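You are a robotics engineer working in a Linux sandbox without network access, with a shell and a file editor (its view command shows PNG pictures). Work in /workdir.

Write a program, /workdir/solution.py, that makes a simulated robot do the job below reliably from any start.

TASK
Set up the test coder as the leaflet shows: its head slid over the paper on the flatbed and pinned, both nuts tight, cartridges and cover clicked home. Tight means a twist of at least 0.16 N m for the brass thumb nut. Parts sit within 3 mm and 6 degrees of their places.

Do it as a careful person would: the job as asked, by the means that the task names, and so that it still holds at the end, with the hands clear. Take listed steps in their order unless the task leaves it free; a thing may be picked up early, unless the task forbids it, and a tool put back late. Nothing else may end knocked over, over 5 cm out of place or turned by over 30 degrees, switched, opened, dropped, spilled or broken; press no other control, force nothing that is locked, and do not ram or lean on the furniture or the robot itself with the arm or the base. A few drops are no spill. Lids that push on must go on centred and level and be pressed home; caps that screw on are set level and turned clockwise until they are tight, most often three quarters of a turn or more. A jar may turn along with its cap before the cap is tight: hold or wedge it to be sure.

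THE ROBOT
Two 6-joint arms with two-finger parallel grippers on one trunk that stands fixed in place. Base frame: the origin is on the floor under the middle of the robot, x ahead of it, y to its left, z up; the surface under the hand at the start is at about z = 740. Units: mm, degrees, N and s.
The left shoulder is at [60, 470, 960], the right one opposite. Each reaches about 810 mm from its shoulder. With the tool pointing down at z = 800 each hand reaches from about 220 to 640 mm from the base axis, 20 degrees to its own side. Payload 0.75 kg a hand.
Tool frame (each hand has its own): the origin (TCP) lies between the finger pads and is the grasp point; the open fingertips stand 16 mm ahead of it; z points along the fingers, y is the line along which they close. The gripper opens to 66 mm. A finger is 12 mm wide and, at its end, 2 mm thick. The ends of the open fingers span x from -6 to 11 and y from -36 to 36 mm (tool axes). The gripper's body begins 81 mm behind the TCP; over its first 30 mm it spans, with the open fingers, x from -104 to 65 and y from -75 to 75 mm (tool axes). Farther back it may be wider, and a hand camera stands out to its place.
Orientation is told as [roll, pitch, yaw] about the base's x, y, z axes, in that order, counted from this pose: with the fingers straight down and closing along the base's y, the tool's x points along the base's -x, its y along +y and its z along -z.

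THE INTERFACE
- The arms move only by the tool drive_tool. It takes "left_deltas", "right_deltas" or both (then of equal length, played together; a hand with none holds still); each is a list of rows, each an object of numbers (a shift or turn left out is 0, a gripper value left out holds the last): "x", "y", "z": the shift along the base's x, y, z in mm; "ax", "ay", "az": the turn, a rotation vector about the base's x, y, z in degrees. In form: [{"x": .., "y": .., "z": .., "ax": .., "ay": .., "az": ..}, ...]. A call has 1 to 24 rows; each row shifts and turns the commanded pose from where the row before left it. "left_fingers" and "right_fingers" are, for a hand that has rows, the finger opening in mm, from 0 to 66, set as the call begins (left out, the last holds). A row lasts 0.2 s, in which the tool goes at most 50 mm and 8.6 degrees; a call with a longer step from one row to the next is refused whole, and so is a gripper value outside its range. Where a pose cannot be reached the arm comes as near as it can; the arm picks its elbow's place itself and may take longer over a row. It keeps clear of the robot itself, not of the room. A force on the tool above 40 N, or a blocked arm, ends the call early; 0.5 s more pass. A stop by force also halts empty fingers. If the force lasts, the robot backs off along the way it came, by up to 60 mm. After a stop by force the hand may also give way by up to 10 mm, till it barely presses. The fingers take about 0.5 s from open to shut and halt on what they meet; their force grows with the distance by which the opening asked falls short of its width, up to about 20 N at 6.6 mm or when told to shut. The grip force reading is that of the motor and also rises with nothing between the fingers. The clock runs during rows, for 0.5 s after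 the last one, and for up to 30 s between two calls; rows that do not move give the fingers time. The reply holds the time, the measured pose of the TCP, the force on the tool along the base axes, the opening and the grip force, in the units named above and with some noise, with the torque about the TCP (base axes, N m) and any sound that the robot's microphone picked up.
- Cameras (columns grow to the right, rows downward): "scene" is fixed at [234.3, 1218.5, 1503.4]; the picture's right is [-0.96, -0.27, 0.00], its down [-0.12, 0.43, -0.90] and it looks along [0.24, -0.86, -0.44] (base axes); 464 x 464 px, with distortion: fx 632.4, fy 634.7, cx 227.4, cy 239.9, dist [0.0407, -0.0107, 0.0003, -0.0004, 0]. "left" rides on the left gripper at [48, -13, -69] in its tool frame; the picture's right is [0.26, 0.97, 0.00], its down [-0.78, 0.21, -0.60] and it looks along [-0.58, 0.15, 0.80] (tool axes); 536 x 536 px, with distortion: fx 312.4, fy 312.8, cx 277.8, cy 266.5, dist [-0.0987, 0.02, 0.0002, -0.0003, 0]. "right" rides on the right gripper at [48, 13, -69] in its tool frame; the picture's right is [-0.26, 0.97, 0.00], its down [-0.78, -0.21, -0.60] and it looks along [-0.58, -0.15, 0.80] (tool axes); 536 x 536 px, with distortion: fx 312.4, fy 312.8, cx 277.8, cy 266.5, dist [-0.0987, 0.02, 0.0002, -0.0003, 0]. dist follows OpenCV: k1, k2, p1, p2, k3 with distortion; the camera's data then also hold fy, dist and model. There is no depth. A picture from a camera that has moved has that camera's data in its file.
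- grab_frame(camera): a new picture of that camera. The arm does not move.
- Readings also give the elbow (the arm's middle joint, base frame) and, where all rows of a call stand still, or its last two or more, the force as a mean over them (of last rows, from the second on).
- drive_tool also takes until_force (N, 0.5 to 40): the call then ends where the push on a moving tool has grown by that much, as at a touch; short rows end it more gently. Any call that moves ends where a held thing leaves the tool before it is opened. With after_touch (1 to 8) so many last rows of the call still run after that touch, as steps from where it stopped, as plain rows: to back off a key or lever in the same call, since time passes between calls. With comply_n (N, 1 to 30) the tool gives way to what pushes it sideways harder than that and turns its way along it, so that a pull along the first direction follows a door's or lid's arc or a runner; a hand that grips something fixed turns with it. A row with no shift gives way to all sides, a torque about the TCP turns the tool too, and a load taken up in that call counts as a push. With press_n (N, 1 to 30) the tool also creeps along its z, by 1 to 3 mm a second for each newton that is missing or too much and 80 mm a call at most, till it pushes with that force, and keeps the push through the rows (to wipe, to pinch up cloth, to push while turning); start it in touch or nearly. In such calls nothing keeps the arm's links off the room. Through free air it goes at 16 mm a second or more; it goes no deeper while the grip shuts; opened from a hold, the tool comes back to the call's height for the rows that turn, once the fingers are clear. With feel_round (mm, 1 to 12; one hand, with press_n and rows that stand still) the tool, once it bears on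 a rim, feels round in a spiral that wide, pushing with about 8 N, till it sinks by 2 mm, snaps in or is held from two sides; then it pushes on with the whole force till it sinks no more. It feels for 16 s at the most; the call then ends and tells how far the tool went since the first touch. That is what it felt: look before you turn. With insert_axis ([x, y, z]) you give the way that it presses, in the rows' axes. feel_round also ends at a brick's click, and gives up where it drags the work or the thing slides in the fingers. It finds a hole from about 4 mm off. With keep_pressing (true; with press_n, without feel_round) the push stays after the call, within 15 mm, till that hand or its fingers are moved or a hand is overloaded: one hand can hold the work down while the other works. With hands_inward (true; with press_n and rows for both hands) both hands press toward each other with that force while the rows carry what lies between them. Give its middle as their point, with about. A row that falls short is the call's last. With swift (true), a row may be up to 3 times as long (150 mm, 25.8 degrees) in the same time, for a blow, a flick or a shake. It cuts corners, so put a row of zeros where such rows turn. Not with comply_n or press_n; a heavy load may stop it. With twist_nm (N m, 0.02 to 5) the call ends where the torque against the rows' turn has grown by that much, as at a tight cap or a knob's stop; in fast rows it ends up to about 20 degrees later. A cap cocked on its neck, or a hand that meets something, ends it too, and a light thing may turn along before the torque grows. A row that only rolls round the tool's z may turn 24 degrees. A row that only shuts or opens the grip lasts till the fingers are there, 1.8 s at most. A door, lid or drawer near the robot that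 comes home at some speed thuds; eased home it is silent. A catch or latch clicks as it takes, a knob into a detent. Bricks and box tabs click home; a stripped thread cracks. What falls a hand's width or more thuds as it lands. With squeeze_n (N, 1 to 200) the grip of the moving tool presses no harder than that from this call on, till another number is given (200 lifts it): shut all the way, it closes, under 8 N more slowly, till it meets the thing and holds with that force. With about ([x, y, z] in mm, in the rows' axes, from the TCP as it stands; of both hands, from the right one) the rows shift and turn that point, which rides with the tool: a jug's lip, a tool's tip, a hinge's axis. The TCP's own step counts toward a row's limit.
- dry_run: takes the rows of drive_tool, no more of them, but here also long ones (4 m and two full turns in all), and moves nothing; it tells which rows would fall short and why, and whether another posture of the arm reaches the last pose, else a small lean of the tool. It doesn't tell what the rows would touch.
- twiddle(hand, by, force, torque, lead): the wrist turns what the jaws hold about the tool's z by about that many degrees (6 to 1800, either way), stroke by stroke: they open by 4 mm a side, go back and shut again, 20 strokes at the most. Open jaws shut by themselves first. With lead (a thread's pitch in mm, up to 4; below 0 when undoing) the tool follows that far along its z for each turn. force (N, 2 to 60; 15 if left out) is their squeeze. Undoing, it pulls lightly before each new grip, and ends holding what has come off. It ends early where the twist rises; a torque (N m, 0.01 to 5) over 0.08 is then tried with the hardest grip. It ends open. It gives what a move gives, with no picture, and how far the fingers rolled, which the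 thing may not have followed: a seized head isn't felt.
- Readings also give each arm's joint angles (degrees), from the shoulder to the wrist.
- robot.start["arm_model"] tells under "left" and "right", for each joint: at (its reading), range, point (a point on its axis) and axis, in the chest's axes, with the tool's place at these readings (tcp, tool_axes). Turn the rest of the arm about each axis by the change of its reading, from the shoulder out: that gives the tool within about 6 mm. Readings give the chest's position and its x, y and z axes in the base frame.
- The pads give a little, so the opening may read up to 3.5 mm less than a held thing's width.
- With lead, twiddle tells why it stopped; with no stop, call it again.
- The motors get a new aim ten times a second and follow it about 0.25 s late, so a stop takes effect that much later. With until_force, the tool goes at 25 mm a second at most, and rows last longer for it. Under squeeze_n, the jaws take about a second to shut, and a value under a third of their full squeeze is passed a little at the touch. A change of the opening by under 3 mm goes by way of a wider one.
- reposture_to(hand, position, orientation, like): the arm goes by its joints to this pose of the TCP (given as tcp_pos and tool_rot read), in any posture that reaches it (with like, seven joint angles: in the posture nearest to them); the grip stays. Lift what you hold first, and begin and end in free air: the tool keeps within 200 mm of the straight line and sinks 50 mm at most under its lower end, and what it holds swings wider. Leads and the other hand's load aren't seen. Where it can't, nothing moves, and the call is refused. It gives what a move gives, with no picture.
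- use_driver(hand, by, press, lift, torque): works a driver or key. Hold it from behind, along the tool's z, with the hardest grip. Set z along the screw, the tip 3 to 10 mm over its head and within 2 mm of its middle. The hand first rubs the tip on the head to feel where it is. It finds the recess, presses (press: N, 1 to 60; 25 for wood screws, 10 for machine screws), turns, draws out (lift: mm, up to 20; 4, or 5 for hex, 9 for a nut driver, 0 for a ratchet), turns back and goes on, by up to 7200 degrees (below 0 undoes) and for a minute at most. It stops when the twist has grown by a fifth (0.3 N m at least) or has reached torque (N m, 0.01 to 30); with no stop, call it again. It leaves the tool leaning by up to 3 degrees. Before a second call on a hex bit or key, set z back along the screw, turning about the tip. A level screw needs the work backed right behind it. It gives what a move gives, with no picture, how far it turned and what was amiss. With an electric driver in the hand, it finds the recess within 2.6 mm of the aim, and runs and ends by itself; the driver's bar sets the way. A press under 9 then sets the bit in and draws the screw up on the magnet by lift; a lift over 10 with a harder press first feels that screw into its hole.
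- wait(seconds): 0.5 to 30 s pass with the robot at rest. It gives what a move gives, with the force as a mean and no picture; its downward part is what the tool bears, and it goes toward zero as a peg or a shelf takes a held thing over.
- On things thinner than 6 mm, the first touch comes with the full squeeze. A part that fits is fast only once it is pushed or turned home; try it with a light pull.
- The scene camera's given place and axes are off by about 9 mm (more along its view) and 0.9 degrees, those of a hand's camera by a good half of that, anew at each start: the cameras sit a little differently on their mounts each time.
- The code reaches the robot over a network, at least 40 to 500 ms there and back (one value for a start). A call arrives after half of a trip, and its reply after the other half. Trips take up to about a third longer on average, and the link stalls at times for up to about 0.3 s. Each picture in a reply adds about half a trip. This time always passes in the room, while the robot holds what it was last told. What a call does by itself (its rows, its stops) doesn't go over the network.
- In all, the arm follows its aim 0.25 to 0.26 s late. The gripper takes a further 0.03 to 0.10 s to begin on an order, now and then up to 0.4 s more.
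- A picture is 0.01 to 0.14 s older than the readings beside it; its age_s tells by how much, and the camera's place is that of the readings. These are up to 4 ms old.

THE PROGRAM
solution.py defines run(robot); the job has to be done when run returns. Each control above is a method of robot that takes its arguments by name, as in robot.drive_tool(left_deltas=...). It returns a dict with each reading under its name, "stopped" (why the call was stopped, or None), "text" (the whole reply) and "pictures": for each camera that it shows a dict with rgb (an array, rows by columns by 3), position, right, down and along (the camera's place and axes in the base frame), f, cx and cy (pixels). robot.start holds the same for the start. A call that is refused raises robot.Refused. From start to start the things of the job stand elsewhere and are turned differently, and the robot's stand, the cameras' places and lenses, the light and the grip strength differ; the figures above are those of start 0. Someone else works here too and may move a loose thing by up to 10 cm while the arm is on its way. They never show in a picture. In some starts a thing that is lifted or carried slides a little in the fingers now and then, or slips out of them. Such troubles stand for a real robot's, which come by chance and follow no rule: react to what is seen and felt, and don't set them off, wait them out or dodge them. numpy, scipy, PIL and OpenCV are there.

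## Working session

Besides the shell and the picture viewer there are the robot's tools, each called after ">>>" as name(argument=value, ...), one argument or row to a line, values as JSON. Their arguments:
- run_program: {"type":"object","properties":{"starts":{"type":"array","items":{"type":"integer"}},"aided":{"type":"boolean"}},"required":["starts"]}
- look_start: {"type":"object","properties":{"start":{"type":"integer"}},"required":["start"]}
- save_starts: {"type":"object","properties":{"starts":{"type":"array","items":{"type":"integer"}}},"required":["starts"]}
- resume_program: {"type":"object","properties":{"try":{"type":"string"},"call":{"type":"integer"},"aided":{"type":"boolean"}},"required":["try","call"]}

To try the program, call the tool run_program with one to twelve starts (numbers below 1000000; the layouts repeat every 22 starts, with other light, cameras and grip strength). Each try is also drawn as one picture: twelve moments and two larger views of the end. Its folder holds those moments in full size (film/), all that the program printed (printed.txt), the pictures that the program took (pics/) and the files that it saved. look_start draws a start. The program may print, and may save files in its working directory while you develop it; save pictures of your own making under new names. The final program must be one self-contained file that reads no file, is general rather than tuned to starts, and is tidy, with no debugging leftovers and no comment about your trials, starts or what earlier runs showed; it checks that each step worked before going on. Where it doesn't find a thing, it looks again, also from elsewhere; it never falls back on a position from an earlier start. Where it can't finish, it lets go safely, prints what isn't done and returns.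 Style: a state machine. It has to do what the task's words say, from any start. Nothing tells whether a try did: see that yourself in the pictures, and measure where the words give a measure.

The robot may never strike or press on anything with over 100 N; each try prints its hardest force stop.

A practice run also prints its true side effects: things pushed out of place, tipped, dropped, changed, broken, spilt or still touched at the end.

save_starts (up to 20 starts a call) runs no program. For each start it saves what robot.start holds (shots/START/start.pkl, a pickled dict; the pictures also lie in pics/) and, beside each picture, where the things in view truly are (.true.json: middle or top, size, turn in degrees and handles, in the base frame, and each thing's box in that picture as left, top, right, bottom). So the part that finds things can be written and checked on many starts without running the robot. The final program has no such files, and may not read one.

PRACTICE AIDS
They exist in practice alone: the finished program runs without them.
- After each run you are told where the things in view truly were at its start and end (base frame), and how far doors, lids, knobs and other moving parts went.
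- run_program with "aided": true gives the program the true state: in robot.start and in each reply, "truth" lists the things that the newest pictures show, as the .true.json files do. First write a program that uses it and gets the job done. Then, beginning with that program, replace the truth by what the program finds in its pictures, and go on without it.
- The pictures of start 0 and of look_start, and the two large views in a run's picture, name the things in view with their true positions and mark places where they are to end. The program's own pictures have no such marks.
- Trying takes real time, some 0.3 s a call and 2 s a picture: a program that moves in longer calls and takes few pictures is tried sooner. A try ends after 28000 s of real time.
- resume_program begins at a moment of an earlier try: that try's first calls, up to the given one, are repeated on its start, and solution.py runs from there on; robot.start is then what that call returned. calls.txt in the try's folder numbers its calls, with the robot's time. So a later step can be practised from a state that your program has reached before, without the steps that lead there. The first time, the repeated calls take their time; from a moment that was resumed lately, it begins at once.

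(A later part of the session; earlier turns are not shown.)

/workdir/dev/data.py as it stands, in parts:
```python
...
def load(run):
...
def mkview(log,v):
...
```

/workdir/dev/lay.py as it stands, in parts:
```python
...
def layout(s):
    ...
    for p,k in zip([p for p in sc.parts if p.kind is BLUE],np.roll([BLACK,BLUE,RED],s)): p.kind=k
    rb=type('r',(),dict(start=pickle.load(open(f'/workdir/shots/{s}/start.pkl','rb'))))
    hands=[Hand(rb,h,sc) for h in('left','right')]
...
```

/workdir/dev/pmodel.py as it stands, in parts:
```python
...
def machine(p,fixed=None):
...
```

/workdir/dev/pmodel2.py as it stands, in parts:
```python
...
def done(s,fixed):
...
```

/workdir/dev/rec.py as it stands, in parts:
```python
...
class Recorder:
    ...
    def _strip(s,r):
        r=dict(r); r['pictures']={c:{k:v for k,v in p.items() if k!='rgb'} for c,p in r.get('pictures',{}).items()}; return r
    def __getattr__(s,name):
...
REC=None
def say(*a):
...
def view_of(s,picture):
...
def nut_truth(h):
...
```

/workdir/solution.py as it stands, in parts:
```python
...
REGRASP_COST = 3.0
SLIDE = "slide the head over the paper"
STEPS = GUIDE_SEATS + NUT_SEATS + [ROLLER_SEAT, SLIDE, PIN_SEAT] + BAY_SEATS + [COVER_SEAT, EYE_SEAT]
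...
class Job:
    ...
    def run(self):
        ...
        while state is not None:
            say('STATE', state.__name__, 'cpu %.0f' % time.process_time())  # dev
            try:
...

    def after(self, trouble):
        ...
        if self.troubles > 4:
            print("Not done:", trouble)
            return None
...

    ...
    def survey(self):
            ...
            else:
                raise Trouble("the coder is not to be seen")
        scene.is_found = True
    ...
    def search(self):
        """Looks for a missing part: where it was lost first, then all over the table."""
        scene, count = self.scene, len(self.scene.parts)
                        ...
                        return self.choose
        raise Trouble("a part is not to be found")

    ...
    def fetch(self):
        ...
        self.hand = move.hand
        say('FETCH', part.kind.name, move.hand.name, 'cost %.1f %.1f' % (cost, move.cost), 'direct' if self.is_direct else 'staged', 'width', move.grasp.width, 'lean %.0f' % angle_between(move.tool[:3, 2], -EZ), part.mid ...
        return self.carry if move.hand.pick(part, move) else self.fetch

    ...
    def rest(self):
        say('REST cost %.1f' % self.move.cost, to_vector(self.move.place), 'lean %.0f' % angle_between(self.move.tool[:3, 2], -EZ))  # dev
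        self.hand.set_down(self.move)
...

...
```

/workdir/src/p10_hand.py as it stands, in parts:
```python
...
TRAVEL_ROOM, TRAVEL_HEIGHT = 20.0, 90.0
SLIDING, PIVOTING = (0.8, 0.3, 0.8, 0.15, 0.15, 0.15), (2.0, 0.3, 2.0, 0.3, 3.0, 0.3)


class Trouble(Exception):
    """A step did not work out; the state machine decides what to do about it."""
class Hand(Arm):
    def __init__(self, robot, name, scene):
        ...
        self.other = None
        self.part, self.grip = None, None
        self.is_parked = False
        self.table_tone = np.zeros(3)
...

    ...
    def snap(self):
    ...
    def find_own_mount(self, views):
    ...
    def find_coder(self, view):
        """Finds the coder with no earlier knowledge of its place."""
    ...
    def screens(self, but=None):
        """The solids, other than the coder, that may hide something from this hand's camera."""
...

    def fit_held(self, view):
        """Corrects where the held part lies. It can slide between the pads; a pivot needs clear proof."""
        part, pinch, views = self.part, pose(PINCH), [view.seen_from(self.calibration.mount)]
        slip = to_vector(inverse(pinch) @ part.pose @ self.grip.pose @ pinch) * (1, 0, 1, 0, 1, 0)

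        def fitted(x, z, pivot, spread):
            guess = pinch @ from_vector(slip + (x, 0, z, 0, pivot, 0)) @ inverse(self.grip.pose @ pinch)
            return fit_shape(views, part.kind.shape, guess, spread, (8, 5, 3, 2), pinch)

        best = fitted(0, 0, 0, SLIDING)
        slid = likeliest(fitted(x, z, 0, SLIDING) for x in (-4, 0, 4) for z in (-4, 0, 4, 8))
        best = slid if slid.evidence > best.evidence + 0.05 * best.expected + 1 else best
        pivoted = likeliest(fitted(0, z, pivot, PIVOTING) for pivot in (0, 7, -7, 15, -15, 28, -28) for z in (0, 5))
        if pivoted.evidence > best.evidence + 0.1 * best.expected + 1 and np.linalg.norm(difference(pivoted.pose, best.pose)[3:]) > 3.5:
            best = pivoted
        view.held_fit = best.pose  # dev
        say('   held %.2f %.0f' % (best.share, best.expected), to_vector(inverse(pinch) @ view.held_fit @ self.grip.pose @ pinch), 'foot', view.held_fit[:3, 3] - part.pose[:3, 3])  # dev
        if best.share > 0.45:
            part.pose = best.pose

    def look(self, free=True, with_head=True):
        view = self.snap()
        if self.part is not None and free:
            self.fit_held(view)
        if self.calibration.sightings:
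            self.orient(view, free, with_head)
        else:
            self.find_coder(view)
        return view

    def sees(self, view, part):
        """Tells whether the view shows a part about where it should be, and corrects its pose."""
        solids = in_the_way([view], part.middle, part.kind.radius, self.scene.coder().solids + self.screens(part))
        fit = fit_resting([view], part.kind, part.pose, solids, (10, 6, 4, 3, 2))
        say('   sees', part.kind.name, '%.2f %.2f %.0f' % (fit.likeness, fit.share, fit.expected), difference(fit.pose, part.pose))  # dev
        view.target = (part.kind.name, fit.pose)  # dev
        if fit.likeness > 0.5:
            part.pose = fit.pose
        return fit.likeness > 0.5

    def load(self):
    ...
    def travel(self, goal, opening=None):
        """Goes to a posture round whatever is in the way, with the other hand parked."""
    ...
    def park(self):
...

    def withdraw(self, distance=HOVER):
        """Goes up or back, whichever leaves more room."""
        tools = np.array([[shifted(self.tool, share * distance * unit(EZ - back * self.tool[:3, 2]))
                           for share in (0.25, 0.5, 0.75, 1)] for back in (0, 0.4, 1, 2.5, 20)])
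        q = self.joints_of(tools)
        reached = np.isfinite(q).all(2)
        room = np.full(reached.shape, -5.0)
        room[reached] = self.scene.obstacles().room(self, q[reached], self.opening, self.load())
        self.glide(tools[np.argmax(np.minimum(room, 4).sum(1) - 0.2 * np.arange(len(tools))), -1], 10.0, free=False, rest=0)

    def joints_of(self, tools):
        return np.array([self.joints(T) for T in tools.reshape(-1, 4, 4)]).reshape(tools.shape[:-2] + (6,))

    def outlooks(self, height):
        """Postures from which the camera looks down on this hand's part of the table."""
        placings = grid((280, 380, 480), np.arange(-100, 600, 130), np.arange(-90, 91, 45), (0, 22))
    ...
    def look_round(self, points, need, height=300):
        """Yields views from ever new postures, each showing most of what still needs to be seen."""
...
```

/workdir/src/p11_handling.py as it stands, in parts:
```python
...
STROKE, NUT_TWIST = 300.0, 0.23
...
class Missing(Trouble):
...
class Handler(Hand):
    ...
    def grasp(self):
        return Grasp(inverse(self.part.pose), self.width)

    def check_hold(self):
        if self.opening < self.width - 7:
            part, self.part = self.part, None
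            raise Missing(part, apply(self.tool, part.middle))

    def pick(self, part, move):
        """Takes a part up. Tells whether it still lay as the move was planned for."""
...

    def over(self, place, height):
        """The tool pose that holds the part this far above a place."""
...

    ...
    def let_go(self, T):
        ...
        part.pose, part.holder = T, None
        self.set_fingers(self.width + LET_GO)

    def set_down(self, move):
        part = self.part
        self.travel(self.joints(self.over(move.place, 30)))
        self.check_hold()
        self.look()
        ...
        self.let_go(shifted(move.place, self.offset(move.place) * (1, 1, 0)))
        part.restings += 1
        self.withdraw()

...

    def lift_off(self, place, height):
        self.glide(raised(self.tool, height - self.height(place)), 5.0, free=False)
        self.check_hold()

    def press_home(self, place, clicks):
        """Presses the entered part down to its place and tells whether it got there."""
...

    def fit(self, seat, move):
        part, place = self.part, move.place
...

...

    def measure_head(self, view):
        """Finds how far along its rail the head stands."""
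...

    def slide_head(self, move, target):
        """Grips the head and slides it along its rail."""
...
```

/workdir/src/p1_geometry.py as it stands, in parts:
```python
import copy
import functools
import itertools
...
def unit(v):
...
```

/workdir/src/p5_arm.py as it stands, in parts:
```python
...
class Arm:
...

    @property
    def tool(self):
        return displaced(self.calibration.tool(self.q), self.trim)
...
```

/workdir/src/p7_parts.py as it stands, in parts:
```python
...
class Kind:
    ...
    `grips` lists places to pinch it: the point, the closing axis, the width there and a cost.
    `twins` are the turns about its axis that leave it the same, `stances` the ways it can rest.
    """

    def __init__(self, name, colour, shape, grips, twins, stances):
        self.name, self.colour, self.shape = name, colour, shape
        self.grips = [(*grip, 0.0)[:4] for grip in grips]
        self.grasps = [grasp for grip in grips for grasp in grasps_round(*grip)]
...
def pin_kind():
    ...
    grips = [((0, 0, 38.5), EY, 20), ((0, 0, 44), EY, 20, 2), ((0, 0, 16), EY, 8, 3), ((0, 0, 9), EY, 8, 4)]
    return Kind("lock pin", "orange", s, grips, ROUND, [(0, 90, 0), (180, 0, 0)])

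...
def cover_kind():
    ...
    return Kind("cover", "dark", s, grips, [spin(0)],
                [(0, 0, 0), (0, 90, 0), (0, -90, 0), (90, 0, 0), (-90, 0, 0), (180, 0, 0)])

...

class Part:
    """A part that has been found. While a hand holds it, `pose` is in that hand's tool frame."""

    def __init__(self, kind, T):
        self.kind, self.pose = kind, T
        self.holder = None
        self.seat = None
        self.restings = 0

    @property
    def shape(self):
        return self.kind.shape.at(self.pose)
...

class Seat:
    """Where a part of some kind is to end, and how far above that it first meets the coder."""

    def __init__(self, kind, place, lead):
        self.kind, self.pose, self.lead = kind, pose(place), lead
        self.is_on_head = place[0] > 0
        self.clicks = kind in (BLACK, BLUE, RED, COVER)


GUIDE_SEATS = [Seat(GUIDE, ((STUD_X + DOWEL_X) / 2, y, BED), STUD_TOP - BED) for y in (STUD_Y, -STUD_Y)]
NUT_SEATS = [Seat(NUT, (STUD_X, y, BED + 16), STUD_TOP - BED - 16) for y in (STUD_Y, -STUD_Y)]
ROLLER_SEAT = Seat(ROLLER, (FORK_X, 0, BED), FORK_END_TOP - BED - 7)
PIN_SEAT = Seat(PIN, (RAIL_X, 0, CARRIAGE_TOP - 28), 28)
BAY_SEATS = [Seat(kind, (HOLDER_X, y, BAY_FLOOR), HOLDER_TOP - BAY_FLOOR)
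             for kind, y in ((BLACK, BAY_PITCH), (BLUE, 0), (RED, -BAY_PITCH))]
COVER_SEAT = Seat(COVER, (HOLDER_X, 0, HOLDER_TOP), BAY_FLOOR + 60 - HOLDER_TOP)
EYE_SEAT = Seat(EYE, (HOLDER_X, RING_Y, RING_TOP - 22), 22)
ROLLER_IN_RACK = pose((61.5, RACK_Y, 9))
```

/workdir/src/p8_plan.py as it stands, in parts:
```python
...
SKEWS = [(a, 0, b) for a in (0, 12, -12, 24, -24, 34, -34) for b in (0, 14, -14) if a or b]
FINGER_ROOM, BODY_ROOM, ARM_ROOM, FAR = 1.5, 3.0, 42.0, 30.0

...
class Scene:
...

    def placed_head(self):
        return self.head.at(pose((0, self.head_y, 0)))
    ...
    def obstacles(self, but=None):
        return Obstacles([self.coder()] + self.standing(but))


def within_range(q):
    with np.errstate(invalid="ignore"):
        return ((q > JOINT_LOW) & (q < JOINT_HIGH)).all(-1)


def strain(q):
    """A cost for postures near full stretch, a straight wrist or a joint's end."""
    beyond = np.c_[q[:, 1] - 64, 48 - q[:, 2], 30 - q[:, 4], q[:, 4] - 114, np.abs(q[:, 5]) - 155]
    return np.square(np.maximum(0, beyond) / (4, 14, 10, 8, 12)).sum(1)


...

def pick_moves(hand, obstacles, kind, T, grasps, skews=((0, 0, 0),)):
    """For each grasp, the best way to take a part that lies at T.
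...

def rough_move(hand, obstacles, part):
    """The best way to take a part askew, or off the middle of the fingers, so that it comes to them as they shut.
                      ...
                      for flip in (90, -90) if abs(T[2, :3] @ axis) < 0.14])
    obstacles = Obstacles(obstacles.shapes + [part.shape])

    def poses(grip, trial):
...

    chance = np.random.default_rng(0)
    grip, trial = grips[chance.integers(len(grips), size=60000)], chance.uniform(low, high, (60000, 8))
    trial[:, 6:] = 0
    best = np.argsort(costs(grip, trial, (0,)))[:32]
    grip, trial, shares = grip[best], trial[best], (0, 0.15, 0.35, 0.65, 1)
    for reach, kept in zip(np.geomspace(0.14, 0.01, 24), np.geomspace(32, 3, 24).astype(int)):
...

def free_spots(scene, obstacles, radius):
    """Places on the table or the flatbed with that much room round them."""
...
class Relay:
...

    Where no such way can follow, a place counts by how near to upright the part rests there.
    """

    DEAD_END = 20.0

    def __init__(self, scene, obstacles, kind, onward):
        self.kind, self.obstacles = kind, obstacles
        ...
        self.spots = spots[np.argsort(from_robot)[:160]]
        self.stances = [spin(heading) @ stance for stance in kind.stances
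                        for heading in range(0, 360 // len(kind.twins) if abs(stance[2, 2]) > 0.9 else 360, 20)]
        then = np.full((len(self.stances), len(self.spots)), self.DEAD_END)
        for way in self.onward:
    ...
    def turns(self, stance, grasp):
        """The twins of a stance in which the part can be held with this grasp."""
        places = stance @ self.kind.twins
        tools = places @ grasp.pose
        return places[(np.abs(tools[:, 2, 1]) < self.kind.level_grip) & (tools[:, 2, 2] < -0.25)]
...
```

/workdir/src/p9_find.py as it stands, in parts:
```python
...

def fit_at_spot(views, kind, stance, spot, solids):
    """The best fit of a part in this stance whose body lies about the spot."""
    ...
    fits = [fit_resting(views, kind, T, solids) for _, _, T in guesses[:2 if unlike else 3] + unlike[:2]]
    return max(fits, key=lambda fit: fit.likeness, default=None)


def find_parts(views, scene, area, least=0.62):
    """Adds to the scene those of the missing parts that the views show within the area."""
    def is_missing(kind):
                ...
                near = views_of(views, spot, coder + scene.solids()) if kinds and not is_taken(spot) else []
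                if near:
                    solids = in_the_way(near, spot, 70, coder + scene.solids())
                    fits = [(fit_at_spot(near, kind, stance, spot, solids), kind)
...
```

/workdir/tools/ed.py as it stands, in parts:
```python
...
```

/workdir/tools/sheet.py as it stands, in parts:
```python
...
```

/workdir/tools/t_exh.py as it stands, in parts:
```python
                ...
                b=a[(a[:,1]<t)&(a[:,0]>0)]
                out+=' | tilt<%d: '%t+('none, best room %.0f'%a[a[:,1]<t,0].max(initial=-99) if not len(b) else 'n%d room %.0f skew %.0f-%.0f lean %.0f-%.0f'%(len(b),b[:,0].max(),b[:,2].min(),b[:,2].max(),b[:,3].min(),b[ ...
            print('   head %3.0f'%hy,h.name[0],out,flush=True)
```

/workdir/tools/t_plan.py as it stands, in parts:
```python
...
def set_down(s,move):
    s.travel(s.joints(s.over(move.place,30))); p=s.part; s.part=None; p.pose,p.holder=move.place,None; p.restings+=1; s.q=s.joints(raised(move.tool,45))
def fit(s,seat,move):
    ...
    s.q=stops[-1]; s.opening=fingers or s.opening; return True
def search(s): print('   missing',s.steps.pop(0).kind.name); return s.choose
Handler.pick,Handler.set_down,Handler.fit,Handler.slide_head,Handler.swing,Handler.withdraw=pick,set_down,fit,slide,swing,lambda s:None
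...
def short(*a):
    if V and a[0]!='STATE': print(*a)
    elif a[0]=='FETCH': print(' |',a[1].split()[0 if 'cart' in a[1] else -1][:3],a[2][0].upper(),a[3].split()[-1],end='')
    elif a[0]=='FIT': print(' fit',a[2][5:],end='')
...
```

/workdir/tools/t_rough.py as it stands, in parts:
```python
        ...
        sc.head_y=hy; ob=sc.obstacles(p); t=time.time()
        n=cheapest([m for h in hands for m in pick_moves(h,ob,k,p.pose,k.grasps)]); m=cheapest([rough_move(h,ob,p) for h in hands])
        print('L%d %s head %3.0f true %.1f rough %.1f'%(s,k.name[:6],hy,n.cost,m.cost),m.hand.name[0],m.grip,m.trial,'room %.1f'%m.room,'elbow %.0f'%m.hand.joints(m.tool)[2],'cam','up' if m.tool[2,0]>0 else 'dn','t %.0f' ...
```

```bash
cd /workdir; grep -h "pick miss3" runs/019*/say.txt | sed 's/.*miss3//' | tr -d '[]' | awk '{x=sqrt($1*$1+$2*$2); n++; sx+=x*x; sz+=$3; szz+=$3*$3; if(x>mx)mx=x; if($3>hz)hz=$3; if($3<lz)lz=$3} END{print n, sqrt(sx/n), mx, sz/n, sqrt(szz/n), hz, lz}'; grep -h "sees" runs/019_start1/say.txt runs/019_start17/say.txt | cut -c1-110 | head -70
```

```text
85 1.28754 2.95296 -0.00352941 0.861531 2.5 -2.7
[33]    sees paper guide 0.90 0.92 131 [ 0.5  0.5  0.2 -0.  -0.1  0.2]
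[53]    sees paper guide 0.40 0.82 123 [-0.3  0.4 -0.2  0.1 -0.  -0.1]
[56]    sees paper guide 0.93 0.95 134 [ 0.4 -0.4 -0.1 -0.   0.  -0.1]
[78]    sees paper guide 0.39 0.80 94 [ 0.3  0.5 -0.2 -0.   0.  -0.3]
[81]    sees thumb nut 0.76 0.78 108 [0.3 0.2 0.1 0.  0.  0.1]
[168]    sees thumb nut 0.39 0.81 108 [ 0.4 -0.4  0.   0.  -0.   0.6]
[171]    sees thumb nut 0.79 0.81 121 [ 0.6 -0.   0.3  0.  -0.1 -2.2]
[186]    sees thumb nut 0.62 0.77 109 [ 0.2 -0.6 -0.   0.  -0.   2. ]
[269]    sees thumb nut 0.39 0.79 107 [ 0.5 -0.2  0.1  0.   0.  -0.3]
[272]    sees roller 0.80 0.81 144 [ 1.1  1.7 -0.2 -0.   0.  -0. ]
[291]    sees roller 0.35 0.72 156 [-0.1  0.2 -0.3  0.  -0.  -0. ]
[306]    sees lock pin 0.54 0.63 93 [-0.2 -0.1 -0.   0.  -0.  -0.4]
[326]    sees lock pin 0.25 0.53 53 [ 0.4  0.4 -0.   0.   0.   0.1]
[329]    sees black cartridge 0.94 0.99 60 [ 0.3  0.   0.1 -0.   0.   0.3]
[348]    sees black cartridge 0.40 0.84 45 [ 0.1 -0.5  0.   0.   0.  -2.1]
[351]    sees blue cartridge 0.74 0.77 73 [ 0.5 -1.7  0.1 -0.   0.1  0.2]
[373]    sees blue cartridge 0.31 0.66 60 [ 0.1  0.9  0.1 -0.   0.   0.3]
[375]    sees red cartridge 0.82 0.90 142 [ 0.1  0.1 -0.1 -0.  -0.2 -0.9]
[390]    sees red cartridge 0.88 0.89 175 [-0.9 -0.  -0.4  0.3 -0.1  1.3]
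[411]    sees red cartridge 0.43 0.90 64 [0.  1.2 0.1 0.  0.  0.2]
[414]    sees cover 0.96 0.98 155 [-0.1 -0.   0.4  0.2 -0.  -0. ]
[434]    sees cover 0.44 0.90 155 [-0.   0.1 -0.   0.   0.   0.1]
[437]    sees photo eye 0.89 0.92 93 [-0.4  0.1 -0.1  0.  -0.  -1.7]
[453]    sees photo eye 0.95 0.99 74 [-0.9 -0.5 -0.1  0.1  0.   0.1]
[472]    sees photo eye 0.34 0.70 85 [ 0.3  0.   0.  -0.   0.   0.7]
[33]    sees paper guide 0.88 0.90 131 [ 0.1 -0.1  0.1  0.  -0.  -0. ]
[53]    sees paper guide 0.41 0.85 90 [ 0.7  0.7  0.  -0.   0.  -0.2]
[56]    sees paper guide 0.84 0.86 142 [ 0.1 -0.4 -0.1 -0.   0.1  0.2]
[76]    sees paper guide 0.40 0.82 134 [-0.1  0.1 -0.2 -0.1  0.   0.1]
[78]    sees thumb nut 0.75 0.77 90 [ 0.4  0.7 -0.  -0.  -0.   0. ]
[107]    sees thumb nut 0.76 0.79 89 [-0.5  0.1  0.1 -0.  -0.   0.5]
[124]    sees thumb nut 0.79 0.81 107 [-0.4 -1.4  0.2  0.  -0.   0.7]
[196]    sees thumb nut 0.38 0.78 106 [-0.2 -0.4  0.2 -0.  -0.   1.5]
[198]    sees thumb nut 0.10 0.27 109 [ 4.7 -0.8 -0.  -0.   0.  18.1]
[203]    sees thumb nut 0.81 0.84 66 [ 0.5  0.1 -0.   0.  -0.  -0.6]
[219]    sees thumb nut 0.79 0.81 106 [-0.3  0.1  0.   0.   0.1  1.2]
[235]    sees thumb nut 0.77 0.79 106 [-0.1  0.6  0.  -0.  -0.   0.2]
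[321]    sees thumb nut 0.37 0.76 107 [ 0.4 -0.4 -0.   0.  -0.   0.3]
[324]    sees roller 0.84 0.86 142 [ 1.1  1.3 -0.1 -0.1  0.   0. ]
[343]    sees roller 0.41 0.83 146 [-0.2  0.2 -0.2  0.   0.   0.2]
[357]    sees lock pin 0.72 0.77 53 [ 1.7  1.5 -0.1 -0.   0.  -0.9]
[377]    sees lock pin 0.38 0.83 34 [ 1.5 -0.9 -0.   0.  -0.  -0.1]
[381]    sees black cartridge 0.84 0.86 120 [ 0.3 -0.7 -0.1  0.  -0.  -0. ]
[402]    sees black cartridge 0.43 0.90 60 [ 0.6  0.1  0.1 -0.  -0.1 -1.3]
[404]    sees blue cartridge 0.93 0.98 60 [ 0.5 -0.   0.   0.   0.   0.1]
[423]    sees blue cartridge 0.36 0.76 53 [ 0.7 -0.3  0.   0.   0.   0.5]
[425]    sees red cartridge 0.93 0.98 60 [-0.  -0.1 -0.1 -0.   0.   0.1]
[446]    sees red cartridge 0.43 0.90 58 [-0.5 -0.1 -0.  -0.   0.   0.7]
[448]    sees cover 0.94 0.96 155 [ 0.2 -0.1 -0.  -0.1  0.1 -0.2]
[467]    sees cover 0.46 0.93 155 [ 0.  -0.2 -0.  -0.1  0.1 -0.3]
[470]    sees photo eye 0.91 0.94 101 [-0.2 -0.  -0.  -0.  -0.   2.5]
[486]    sees photo eye 0.81 0.84 86 [ 0.7 -0.3 -0.1  0.  -0.  -2.5]
[507]    sees photo eye 0.37 0.76 83 [ 0.3 -0.9  0.1  0.   0.  -1. ]
```

```bash
cd /workdir; grep -h "STROKE\|NUT" runs/019_start1/say.txt | cut -c1-200 | head -26; grep -h "STROKE" runs/019_start{8,11,12,17}/say.txt | grep torque | cut -c1-150 | head -18
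```

```text
[95]   NUT on [-0.2 -0.5  6.1] [2.8 4.3 3.7]
[96]   NUT turned [ 0.8 -0.7  4.9] [-3.3 -6.3 -2.1]
[97]   NUT pulled [ 0.8 -0.7  5. ] [15.  20.8 -8.4]
[102]   STROKE 300 300 [ 0.  -1.8  0.1] [ 0.2  0.5 -1.2] twist 0.01 24.5 None [(791.0, 159.0)]
[109]   STROKE 300 600 [ 0.2 -1.8 -1.1] [ -8.3 -11.1  -0.9] twist 0.03 24.0 None [(790.0, -141.0)]
[115]   STROKE 300 899 [ 0.2 -0.5 -2.5] [-6.8 -9.7 -0.4] twist 0.03 24.5 None [(789.0, -80.0)]
[122]   STROKE 300 1199 [ 0.3 -0.3 -0.3] [ 4.   4.3 -0.7] twist 0.06 24.4 None [(788.0, -20.0)]
[128]   STROKE 170 1499 [ 1.8  1.2 -3. ] [ 2.6  3.  -2.8] twist 0.05 24.0 None [(788.0, 169.0)]
[134]   STROKE 170 1669 [ 1.6  0.8 -1.4] [10.3 14.9 -0.9] twist 0.06 24.9 None [(787.0, 1.0)]
[140]   STROKE 169 1838 [ 1.3  0.7 -0.2] [ 6.   8.8 -0.7] twist 0.06 24.4 None [(787.0, -165.0)]
[147]   STROKE 168 2008 [ 1.3  0.7 -1.2] [-4.3 -5.1 -1.5] twist 0.28 24.7 None [(786.0, 26.0)]
[153]   STROKE 16 2176 [-2.3  0.1  0.4] [ 7.2 10.3  4.6] twist -0.22 24.6 stopped in row 7 (right hand): the torque grew by the amount asked; the commanded pose is now the measured one [(786.0, 22.0)]
[164]   STROKE 19 2192 [-1.6  0.7 -0.9] [ 6.  10.3  4.7] twist -0.19 24.7 stopped in row 7 (right hand): the torque grew by the amount asked; the commanded pose is now the measured one [(786.0, 22.0)]
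[200]   NUT on [0.7 0.2 6. ] [2.  1.9 3.1]
[201]   NUT turned [0.7 0.  5.2] [2.6 2.4 0.2]
[202]   NUT pulled [0.5 0.3 6. ] [  2.2   1.7 -18.3]
[208]   STROKE 299 300 [0.5 0.6 0.3] [-1.8 -1.7 -1.8] twist 0.03 24.2 None [(791.0, -31.0)]
[214]   STROKE 300 599 [ 0.  -1.5 -1. ] [-0.3 -0.4 -1. ] twist 0.07 24.3 None [(790.0, 30.0)]
[220]   STROKE 300 899 [ 0.3 -0.3  0.6] [0.2 0.5 0.2] twist 0.07 24.2 None [(789.0, 90.0)]
[226]   STROKE 299 1198 [0.3 0.1 0.7] [-0.7 -1.   0.1] twist 0.02 24.2 None [(788.0, 151.0)]
[231]   STROKE 169 1498 [0.3 0.3 1.9] [-2.8 -2.7 -1.6] twist 0.03 24.1 None [(788.0, -19.0)]
[237]   STROKE 170 1667 [ 1.6  0.7 -0. ] [ 3.6  2.7 -0.2] twist 0.03 24.4 None [(787.0, 172.0)]
[244]   STROKE 170 1837 [-0.5 -0.2  0.4] [1.  1.1 0. ] twist 0.05 24.3 None [(787.0, 5.0)]
[251]   STROKE 169 2006 [ 0.4  0.3 -0. ] [1.9 1.6 0. ] twist 0.19 24.9 None [(786.0, -163.0)]
[257]   STROKE 28 2175 [0.7 0.6 0.4] [0.9 2.7 2.5] twist -0.25 24.4 stopped in row 8 (right hand): the torque grew by the amount asked; the commanded pose is now the measured one [(786.0, -177.0), (78
[265]   STROKE 4 2204 [-0.2  0.   1.1] [1.8 1.5 0.8] twist -0.17 24.6 stopped in row 7 (right hand): the torque grew by the amount asked; the commanded pose is now the measured one [(786.0, 178.0)]
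[167]   STROKE 19 2173 [ 0.2  0.5 -0.3] [-2.3  3.8 -0.8] twist -0.24 23.9 stopped in row 7 (left hand): the torque grew by the amount asked; the comma
[176]   STROKE 22 2192 [0.6 2.  0.8] [-1.5  3.7  0. ] twist -0.19 24.6 stopped in row 8 (left hand): the torque grew by the amount asked; the commande
[266]   STROKE 27 2176 [ 3.2 -0.6  0.4] [-3.  -2.   0.3] twist -0.23 24.1 stopped in row 8 (right hand): the torque grew by the amount asked; the comm
[275]   STROKE 5 2203 [2.2 0.4 1.8] [0.4 1.2 0. ] twist -0.23 24.7 stopped in row 7 (right hand): the torque grew by the amount asked; the commanded p
[176]   STROKE 21 2174 [-0.8 -1.2  1.1] [-0.6  0.1  0.4] twist -0.10 24.1 stopped in row 8 (left hand): the torque grew by the amount asked; the comma
[186]   STROKE 25 2194 [-1.5 -2.5  1.4] [ 0.4  1.2 -0.6] twist -0.18 24.7 stopped in row 8 (left hand): the torque grew by the amount asked; the comma
[271]   STROKE 160 2008 [-0.6 -0.3 -0.7] [0.7 2.3 0.2] twist -0.07 24.2 stopped in row 23 (right hand): the torque grew by the amount asked; the comma
[280]   STROKE 11 2168 [1.3 0.5 0.4] [1.4 3.  0.3] twist -0.12 24.4 stopped in row 7 (right hand): the torque grew by the amount asked; the commanded 
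[160]   STROKE 20 2175 [-0.2 -0.2  0.8] [ 1.2 -1.9  0.7] twist -0.12 24.5 stopped in row 7 (left hand): the torque grew by the amount asked; the comma
[168]   STROKE 20 2195 [-0.3  0.4  0.9] [ 1.2 -2.5  0.2] twist -0.13 24.6 stopped in row 7 (left hand): the torque grew by the amount asked; the comma
[247]   STROKE 19 2175 [-0.5  0.6  1.3] [-2.1 -2.6  0.1] twist -0.14 24.6 stopped in row 7 (right hand): the torque grew by the amount asked; the comm
[256]   STROKE 24 2194 [ 0.1  0.6 -0.1] [0.2 0.3 0. ] twist -0.15 24.4 stopped in row 8 (right hand): the torque grew by the amount asked; the command
[184]   STROKE 168 2007 [-0.1  0.7 -0.2] [ 0.  -1.4  0.9] twist -0.10 24.5 stopped in row 23 (left hand): the torque grew by the amount asked; the com
[192]   STROKE 19 2174 [-0.4 -1.4  2.3] [ 1.8 -1.7 -0.1] twist -0.19 24.2 stopped in row 7 (left hand): the torque grew by the amount asked; the comma
[308]   STROKE 19 2175 [-0.4  0.5  0.2] [-3.2 -3.3 -0.3] twist -0.24 24.4 stopped in row 7 (right hand): the torque grew by the amount asked; the comm
[317]   STROKE 21 2194 [-0.4  0.2 -0.2] [-1.7 -3.4  0.7] twist -0.19 24.3 stopped in row 7 (right hand): the torque grew by the amount asked; the comm
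```

```bash
cd /workdir; cat > tools/t_seated.py <<'EOF'
# post-seat views of run 019: can a height or tilt be told from one view?
import sys; sys.path.insert(0,'/workdir/dev')
from data import *
KINDS={k.name:k for k in STOCK}
def fit_seated(views,kind,place,lead,solids):
    frame=pose(apply(place,kind.middle))
    fits=[fit_shape(views,kind.shape,raised(place,h),(0.7,0.7,3,2,2,1),(5,3,2),raised(frame,h),solids) for h in np.arange(0,lead+4,4)]
    b=likeliest(fits)
    return b if b.evidence>fits[0].evidence+0.1*fits[0].expected else fits[0]
for d in sorted(glob.glob('/workdir/runs/019*')):
    log,notes,vs=load(d); out={}
    for v in vs:
        if v['target'] is None: continue
        name,T=v['target']; k=KINDS[name]
        me=[i for i,(n,P,s) in enumerate(v['parts']) if n==name and s and np.linalg.norm(P[:3,3]-T[:3,3])<5]
        if not me: continue
        sc=Scene(); sc.head_y=v['head_y']; sc.parts=[Part(KINDS[n],P) for i,(n,P,s) in enumerate(v['parts']) if i!=me[0]]
        w=mkview(log,v); P=v['parts'][me[0]][1]
        if k is PIN: P=raised(P,-1)
        sol=sc.coder().solids+sc.solids(); r=[]
        for dz in (0,-4):
            f=fit_seated([w],k,raised(P,dz),12,sol); r.append('%.2f %3.0f rise %4.1f'%(f.share,f.expected,(apply(f.pose,k.points)-apply(raised(P,dz),k.points))[:,2].max()))
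        if k in (GUIDE,ROLLER,PIN,EYE): print(d[-7:],name[:8],*r,sep=' | ')
EOF
timeout 300 python3 tools/t_seated.py
```

```text
_start1 | paper gu | 0.84 126 rise -0.3 | 0.84 126 rise  3.5
_start1 | paper gu | 0.87 126 rise -0.7 | 0.87 126 rise  3.3
_start1 | roller | 0.79 156 rise -1.5 | 0.82 152 rise  1.8
_start1 | lock pin | 0.77  71 rise  0.3 | 0.77  71 rise  4.3
_start1 | photo ey | 0.70  84 rise  0.1 | 0.69  86 rise  3.1
start11 | paper gu | 0.86 124 rise  0.1 | 0.86 124 rise  4.0
start11 | paper gu | 0.79 128 rise -1.0 | 0.82 118 rise  3.0
start11 | roller | 0.82 130 rise -0.5 | 0.76 130 rise  3.3
start11 | lock pin | 0.89  62 rise  0.4 | 0.89  62 rise  4.4
start11 | photo ey | 0.78  78 rise -0.5 | 0.76  78 rise  2.5
start12 | paper gu | 0.88 125 rise -0.1 | 0.89 124 rise  3.5
start12 | paper gu | 0.77 149 rise  0.1 | 0.78 149 rise  3.9
start12 | roller | 0.84 152 rise -0.4 | 0.84 152 rise  3.0
start12 | lock pin | 0.86  65 rise  0.4 | 0.86  65 rise  5.1
start12 | photo ey | 0.75  81 rise  0.1 | 0.75  81 rise  3.4
start17 | paper gu | 0.88 122 rise  0.3 | 0.89 122 rise  3.9
start17 | paper gu | 0.82 127 rise -0.2 | 0.83 134 rise  4.1
start17 | roller | 0.86 153 rise -0.7 | 0.78 151 rise  3.1
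start17 | lock pin | 0.49  50 rise  2.0 | 0.49  50 rise  6.0
start17 | photo ey | 0.75  83 rise -0.1 | 0.74  83 rise  3.3
_start8 | paper gu | 0.84 105 rise  0.3 | 0.84 105 rise  4.0
_start8 | paper gu | 0.83 136 rise -0.2 | 0.83 136 rise  3.8
_start8 | roller | 0.79 142 rise -1.1 | 0.79 147 rise  2.7
_start8 | lock pin | 0.73  62 rise  0.2 | 0.73  62 rise  4.2
_start8 | photo ey | 0.70  91 rise  0.1 | 0.69  91 rise  3.5
_start9 | paper gu | 0.86 147 rise -0.2 | 0.85 147 rise  3.6
_start9 | paper gu | 0.81 133 rise -0.4 | 0.82 133 rise  3.4
_start9 | roller | 0.82 155 rise -1.0 | 0.75 155 rise  2.9
_start9 | lock pin | 0.76  61 rise  0.2 | 0.76  61 rise  5.1
_start9 | photo ey | 0.80  78 rise  0.1 | 0.79  78 rise  3.4
```

```bash
cd /workdir; cp -r src /tmp/src_019; PYTHONPATH=tools python3 - <<'EOF'
from ed import *
# ---- p7
sub('p7_','''    `twins` are the turns about its axis that leave it the same, `stances` the ways it can rest.
    """

    def __init__(self, name, colour, shape, grips, twins, stances):
        self.name, self.colour, self.shape = name, colour, shape
''','''    `twins` are the turns about its axis that leave it the same, `stances` the ways it can rest,
    and `double` is a turn after which it only looks much the same.
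    """

    def __init__(self, name, colour, shape, grips, twins, stances, double=None):
        self.name, self.colour, self.shape, self.double = name, colour, shape, double
''')
sub('p7_','''    return Kind("lock pin", "orange", s, grips, ROUND, [(0, 90, 0), (180, 0, 0)])''','''    end_for_end = pose((0, 0, 77)) @ spin(180, EX)
    return Kind("lock pin", "orange", s, grips, ROUND, [(0, 90, 0), (180, 0, 0)], end_for_end)''')
sub('p7_','''(-90, 0, 0), (180, 0, 0)])''','''(-90, 0, 0), (180, 0, 0)], spin(180))''')
cut('p7_','class Part:','    @property\n    def shape','''class Part:
    """A part that has been found. While a hand holds it, `pose` is in that hand's tool frame."""

    def __init__(self, kind, T):
        self.kind, self.pose = kind, T
        self.holder = None
        self.seat = None
        self.is_lodged = False
        self.needs_turning = kind is NUT

''')
cut('p7_','class Seat:','ROLLER_IN_RACK','''class Seat:
    """Where a part of some kind is to end, and how far above that it first meets the coder."""

    def __init__(self, kind, place, lead, side=""):
        self.kind, self.pose, self.lead = kind, pose(place), lead
        self.name = side + kind.name
        self.is_on_head = place[0] > 0
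        self.clicks = kind in (BLACK, BLUE, RED, COVER)


SIDES = ((STUD_Y, "left "), (-STUD_Y, "right "))
SEATS = (*(Seat(GUIDE, ((STUD_X + DOWEL_X) / 2, y, BED), STUD_TOP - BED, side) for y, side in SIDES),
         *(Seat(NUT, (STUD_X, y, BED + 16), STUD_TOP - BED - 16, side) for y, side in SIDES),
         Seat(ROLLER, (FORK_X, 0, BED), FORK_END_TOP - BED - 7),
         Seat(PIN, (RAIL_X, 0, CARRIAGE_TOP - 28), 28),
         *(Seat(kind, (HOLDER_X, y, BAY_FLOOR), HOLDER_TOP - BAY_FLOOR)
           for kind, y in ((BLACK, BAY_PITCH), (BLUE, 0), (RED, -BAY_PITCH))),
         Seat(COVER, (HOLDER_X, 0, HOLDER_TOP), BAY_FLOOR + 60 - HOLDER_TOP),
         Seat(EYE, (HOLDER_X, RING_Y, RING_TOP - 22), 22))
''')
# ---- p8
cut('p8_','SKEWS = ','FINGER_ROOM,','')
sub('p8_','''    def placed_head(self):''','''    def with_head_at(self, head_y):
        scene = copy.copy(self)
        scene.head_y = head_y
        return scene

    def placed_head(self):''')
sub('p8_','''        return Obstacles([self.coder()] + self.standing(but))
''','''        return Obstacles([self.coder()] + self.standing(but))

    def lasting_obstacles(self, but=None):
        """The obstacles, with the head all along the way that it has yet to slide."""
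        heads = [self.with_head_at(y).placed_head() for y in np.arange(0, self.head_y - 5, 50)]
        return Obstacles([self.coder()] + heads + self.standing(but))

    def loose(self, kind):
        return [part for part in self.parts if part.kind is kind and part.seat is None]

    def part_in(self, seat):
        return next((part for part in self.parts if part.seat is seat), None)
''')
cut('p8_','def pick_moves','def rough_move','''def pick_moves(hand, obstacles, kind, T, grasps):
    """For each grasp, the best way to take a part that lies at T."""
    best = [NO_MOVE] * len(grasps)
    places = T @ kind.twins
    tools = places @ np.array([grasp.pose for grasp in grasps])[:, None]
    widths = np.array([grasp.width for grasp in grasps])
    usable = (np.abs(tools[..., 2, 1]) < kind.level_grip) & (tools[..., 2, 2] < -0.2)
    for width, (spare, price), upward in itertools.product(set(widths), SPARE_OPENINGS, (False, True)):
        opening, least = min(width + spare, OPEN), price + 0.2 * upward + max(0, width + 12 - OPEN) / 3
        wanting = np.array([move.cost > least + grasp.cost + 1.0 for move, grasp in zip(best, grasps)])
        rows, columns = np.nonzero(usable & (wanting & (widths == width))[:, None])
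        if len(rows):
            chosen = tools[rows, columns]
            ways = HOVER * (np.tile(EZ, (len(rows), 1)) if upward else -chosen[:, :3, 2])
            costs = least + way_costs(hand, obstacles, chosen, opening, ways)
            for k in np.flatnonzero(np.isfinite(costs)):
                grasp = grasps[rows[k]]
                if costs[k] + grasp.cost < best[rows[k]].cost:
                    best[rows[k]] = Move(costs[k] + grasp.cost, hand, chosen[k], ways[k], opening, grasp,
                                         places[columns[k]])
    return best


''')
sub('p8_','''    best = np.argsort(costs(grip, trial, (0,)))[:32]
''','''    cost = costs(grip, trial, (0,))
    if not np.isfinite(cost).any():
        return NO_MOVE
    best = np.argsort(cost)[:32]
''')
sub('p8_','''    obstacles = Obstacles(obstacles.shapes + [part.shape])
''','''    if not len(grips):
        return NO_MOVE
    obstacles = Obstacles(obstacles.shapes + [part.shape])
''')
sub('p8_','''    Where no such way can follow, a place counts by how near to upright the part rests there.
''','''    Where no such way can follow, a place counts by how near to upright the part rests there.
    A part in a rough grasp is set down in the `stance` in which it was taken.
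''')
sub('p8_','def __init__(self, scene, obstacles, kind, onward):','def __init__(self, scene, obstacles, kind, onward, stance=None):')
cut('p8_','        self.stances = [spin(heading)','        then = np.full','''        self.stances = [spin(heading) @ each for each in (kind.stances if stance is None else [stance])
                        for heading in range(0, 360 // (len(kind.twins) if stance is None and abs(each[2, 2]) > 0.9 else 1), 20)]
''')
sub('p8_','''        places = stance @ self.kind.twins
        tools''','''        if grasp.is_rough:
            return stance[None]
        places = stance @ self.kind.twins
        tools''')
# ---- p9
sub('p9_','''def fit_at_spot(''','''def right_way_round(views, kind, fit, solids):
    """The fit, or that of the part's double if the views bear that out better."""
    def merit(each):
        skin = apply(each.pose, kind.skin)
        return each.evidence - 3 * ((clearance(skin, solids) < -3) | (skin[:, 2] < ground(skin) - 3)).sum()

    if kind.double is None:
        return fit
    return max(fit, fit_resting(views, kind, fit.pose @ kind.double, solids), key=merit)


def fit_seated(views, seat, place, solids):
    """The fit of a part that is in its seat or stuck on its way in, and how much too high it stands."""
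    kind, frame = seat.kind, pose(apply(place, seat.kind.middle))
    fits = [fit_shape(views, kind.shape, raised(place, h), (0.7, 0.7, 3, 2, 2, 1), (5, 3, 2), raised(frame, h), solids)
            for h in np.arange(0, seat.lead + 4, 4)]
    fit = likeliest(fits)
    fit = fit if fit.evidence > fits[0].evidence + 0.1 * fits[0].expected else fits[0]
    return fit, (apply(fit.pose, kind.points) - apply(place, kind.points))[:, 2].max()


def fit_at_spot(''')
sub('p9_','''    return max(fits, key=lambda fit: fit.likeness, default=None)
''','''    return right_way_round(views, kind, max(fits, key=lambda fit: fit.likeness), solids) if fits else None
''')
sub('p9_','''def find_parts(views, scene, area, least=0.62):
    """Adds to the scene those of the missing parts that the views show within the area."""''','''def find_parts(views, scene, area, witnesses=1, least=0.62):
    """Adds to the scene those of the missing parts that so many of the views show within the area."""''')
sub('p9_','                if near:\n','                if len(near) >= witnesses:\n')
# ---- p10
cut('p10_','    def fit_held(','    def look(','''    def fit_held(self, view):
        """Corrects where the held part lies, if it has moved. It can slide between the pads, or pivot."""
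        part, pinch, views = self.part, pose(PINCH), [view.seen_from(self.calibration.mount)]
        slip = to_vector(inverse(pinch) @ part.pose @ self.grip.pose @ pinch) * (1, 0, 1, 0, 1, 0)

        def fitted(x, z, pivot, spread):
            guess = pinch @ from_vector(slip + (x, 0, z, 0, pivot, 0)) @ inverse(self.grip.pose @ pinch)
            return fit_shape(views, part.kind.shape, guess, spread, (8, 5, 3, 2), pinch)

        best = fitted(0, 0, 0, SLIDING)
        view.held_fit = best.pose  # dev
        has_moved = self.held_share > 0 and (np.linalg.norm(apply(best.pose, part.kind.middle) - part.middle) > 1.2
                                             or best.share < self.held_share - 0.15)
        if has_moved or best.share < 0.45:
            slid = likeliest(fitted(x, z, 0, SLIDING) for x in (-4, 0, 4) for z in (-4, 0, 4, 8))
            best = slid if slid.evidence > best.evidence + 0.05 * best.expected + 1 else best
            pivoted = likeliest(fitted(0, z, pivot, PIVOTING) for pivot in (0, 7, -7, 15, -15, 28, -28) for z in (0, 5))
            if (pivoted.evidence > best.evidence + 0.1 * best.expected + 1
                    and np.linalg.norm(difference(pivoted.pose, best.pose)[3:]) > 3.5):
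                best = pivoted
        elif self.held_share > 0:
            return
        view.held_fit = best.pose  # dev
        say('   held', 'MOVED' * bool(has_moved), '%.2f %.0f' % (best.share, best.expected), to_vector(inverse(pinch) @ view.held_fit @ self.grip.pose @ pinch), 'foot', view.held_fit[:3, 3] - part.pose[:3, 3])  # dev
        if best.share > 0.45:
            part.pose, self.held_share = best.pose, best.share

    def fit_held_askew(self, view):
        """Finds how far a roughly taken part has turned toward lying flat on the pads."""
        part, pinch, views = self.part, pose(PINCH), [view.seen_from(self.calibration.mount)]
        taken = inverse(self.grip.pose)
        axis = max((sign * taken[:3, :3] @ T[:3, :3] @ axis for T in part.kind.twins for _, axis, _, _ in part.kind.grips
                    for sign in (1, -1)), key=lambda each: each[1])
        guesses = [pinch @ spin(pivot, EY) @ pose(R=turn(share * turn_of(turn_onto(axis, EY)))) @ inverse(pinch) @ taken
                   for share in (0.6, 0, 1) for pivot in (0, 9, -9)]
        best = likeliest(fit_shape(views, part.kind.shape, guess, ASKEW, (12, 8, 5, 3, 2), pinch) for guess in guesses + [part.pose])
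        part.pose = best.pose if best.share > 0.5 else guesses[0]
        view.held_fit = part.pose  # dev
        say('   askew %.2f %.0f' % (best.share, best.expected), to_vector(inverse(pinch) @ best.pose @ self.grip.pose @ pinch), 'flat would be', turn_of(turn_onto(axis, EY)))  # dev

''')
sub('p10_','''            self.fit_held(view)
''','''            (self.fit_held_askew if self.grip.is_rough else self.fit_held)(view)
''')
sub('p10_','''        self.part, self.grip = None, None
''','''        self.part, self.grip, self.held_share = None, None, 0.0
''')
sub('p10_','''0.3, 3.0, 0.3)
''','''0.3, 3.0, 0.3)
ASKEW = (2.5, 1.0, 2.5, 4, 4, 4)
''')
sub('p10_','''        fit = fit_resting([view], part.kind, part.pose, solids, (10, 6, 4, 3, 2))
''','''        fit = fit_resting([view], part.kind, part.pose, solids, (10, 6, 4, 3, 2))
        fit = fit if part.is_lodged else right_way_round([view], part.kind, fit, solids)
''')
cut('p10_','    def withdraw(','    def joints_of','''    def withdraw(self, distance=HOVER):
        """Goes up or back, whichever leaves more room."""
        ways = unit([EZ - back * self.tool[:3, 2] for back in (0, 0.4, 1, 2.5, 20)])
        tools = np.array([[shifted(self.tool, share * distance * way) for share in (0.25, 0.5, 0.75, 1)] for way in ways])
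        q = self.joints_of(tools)
        reached = np.isfinite(q).all(2)
        room = np.full(reached.shape, -5.0)
        if reached.any():
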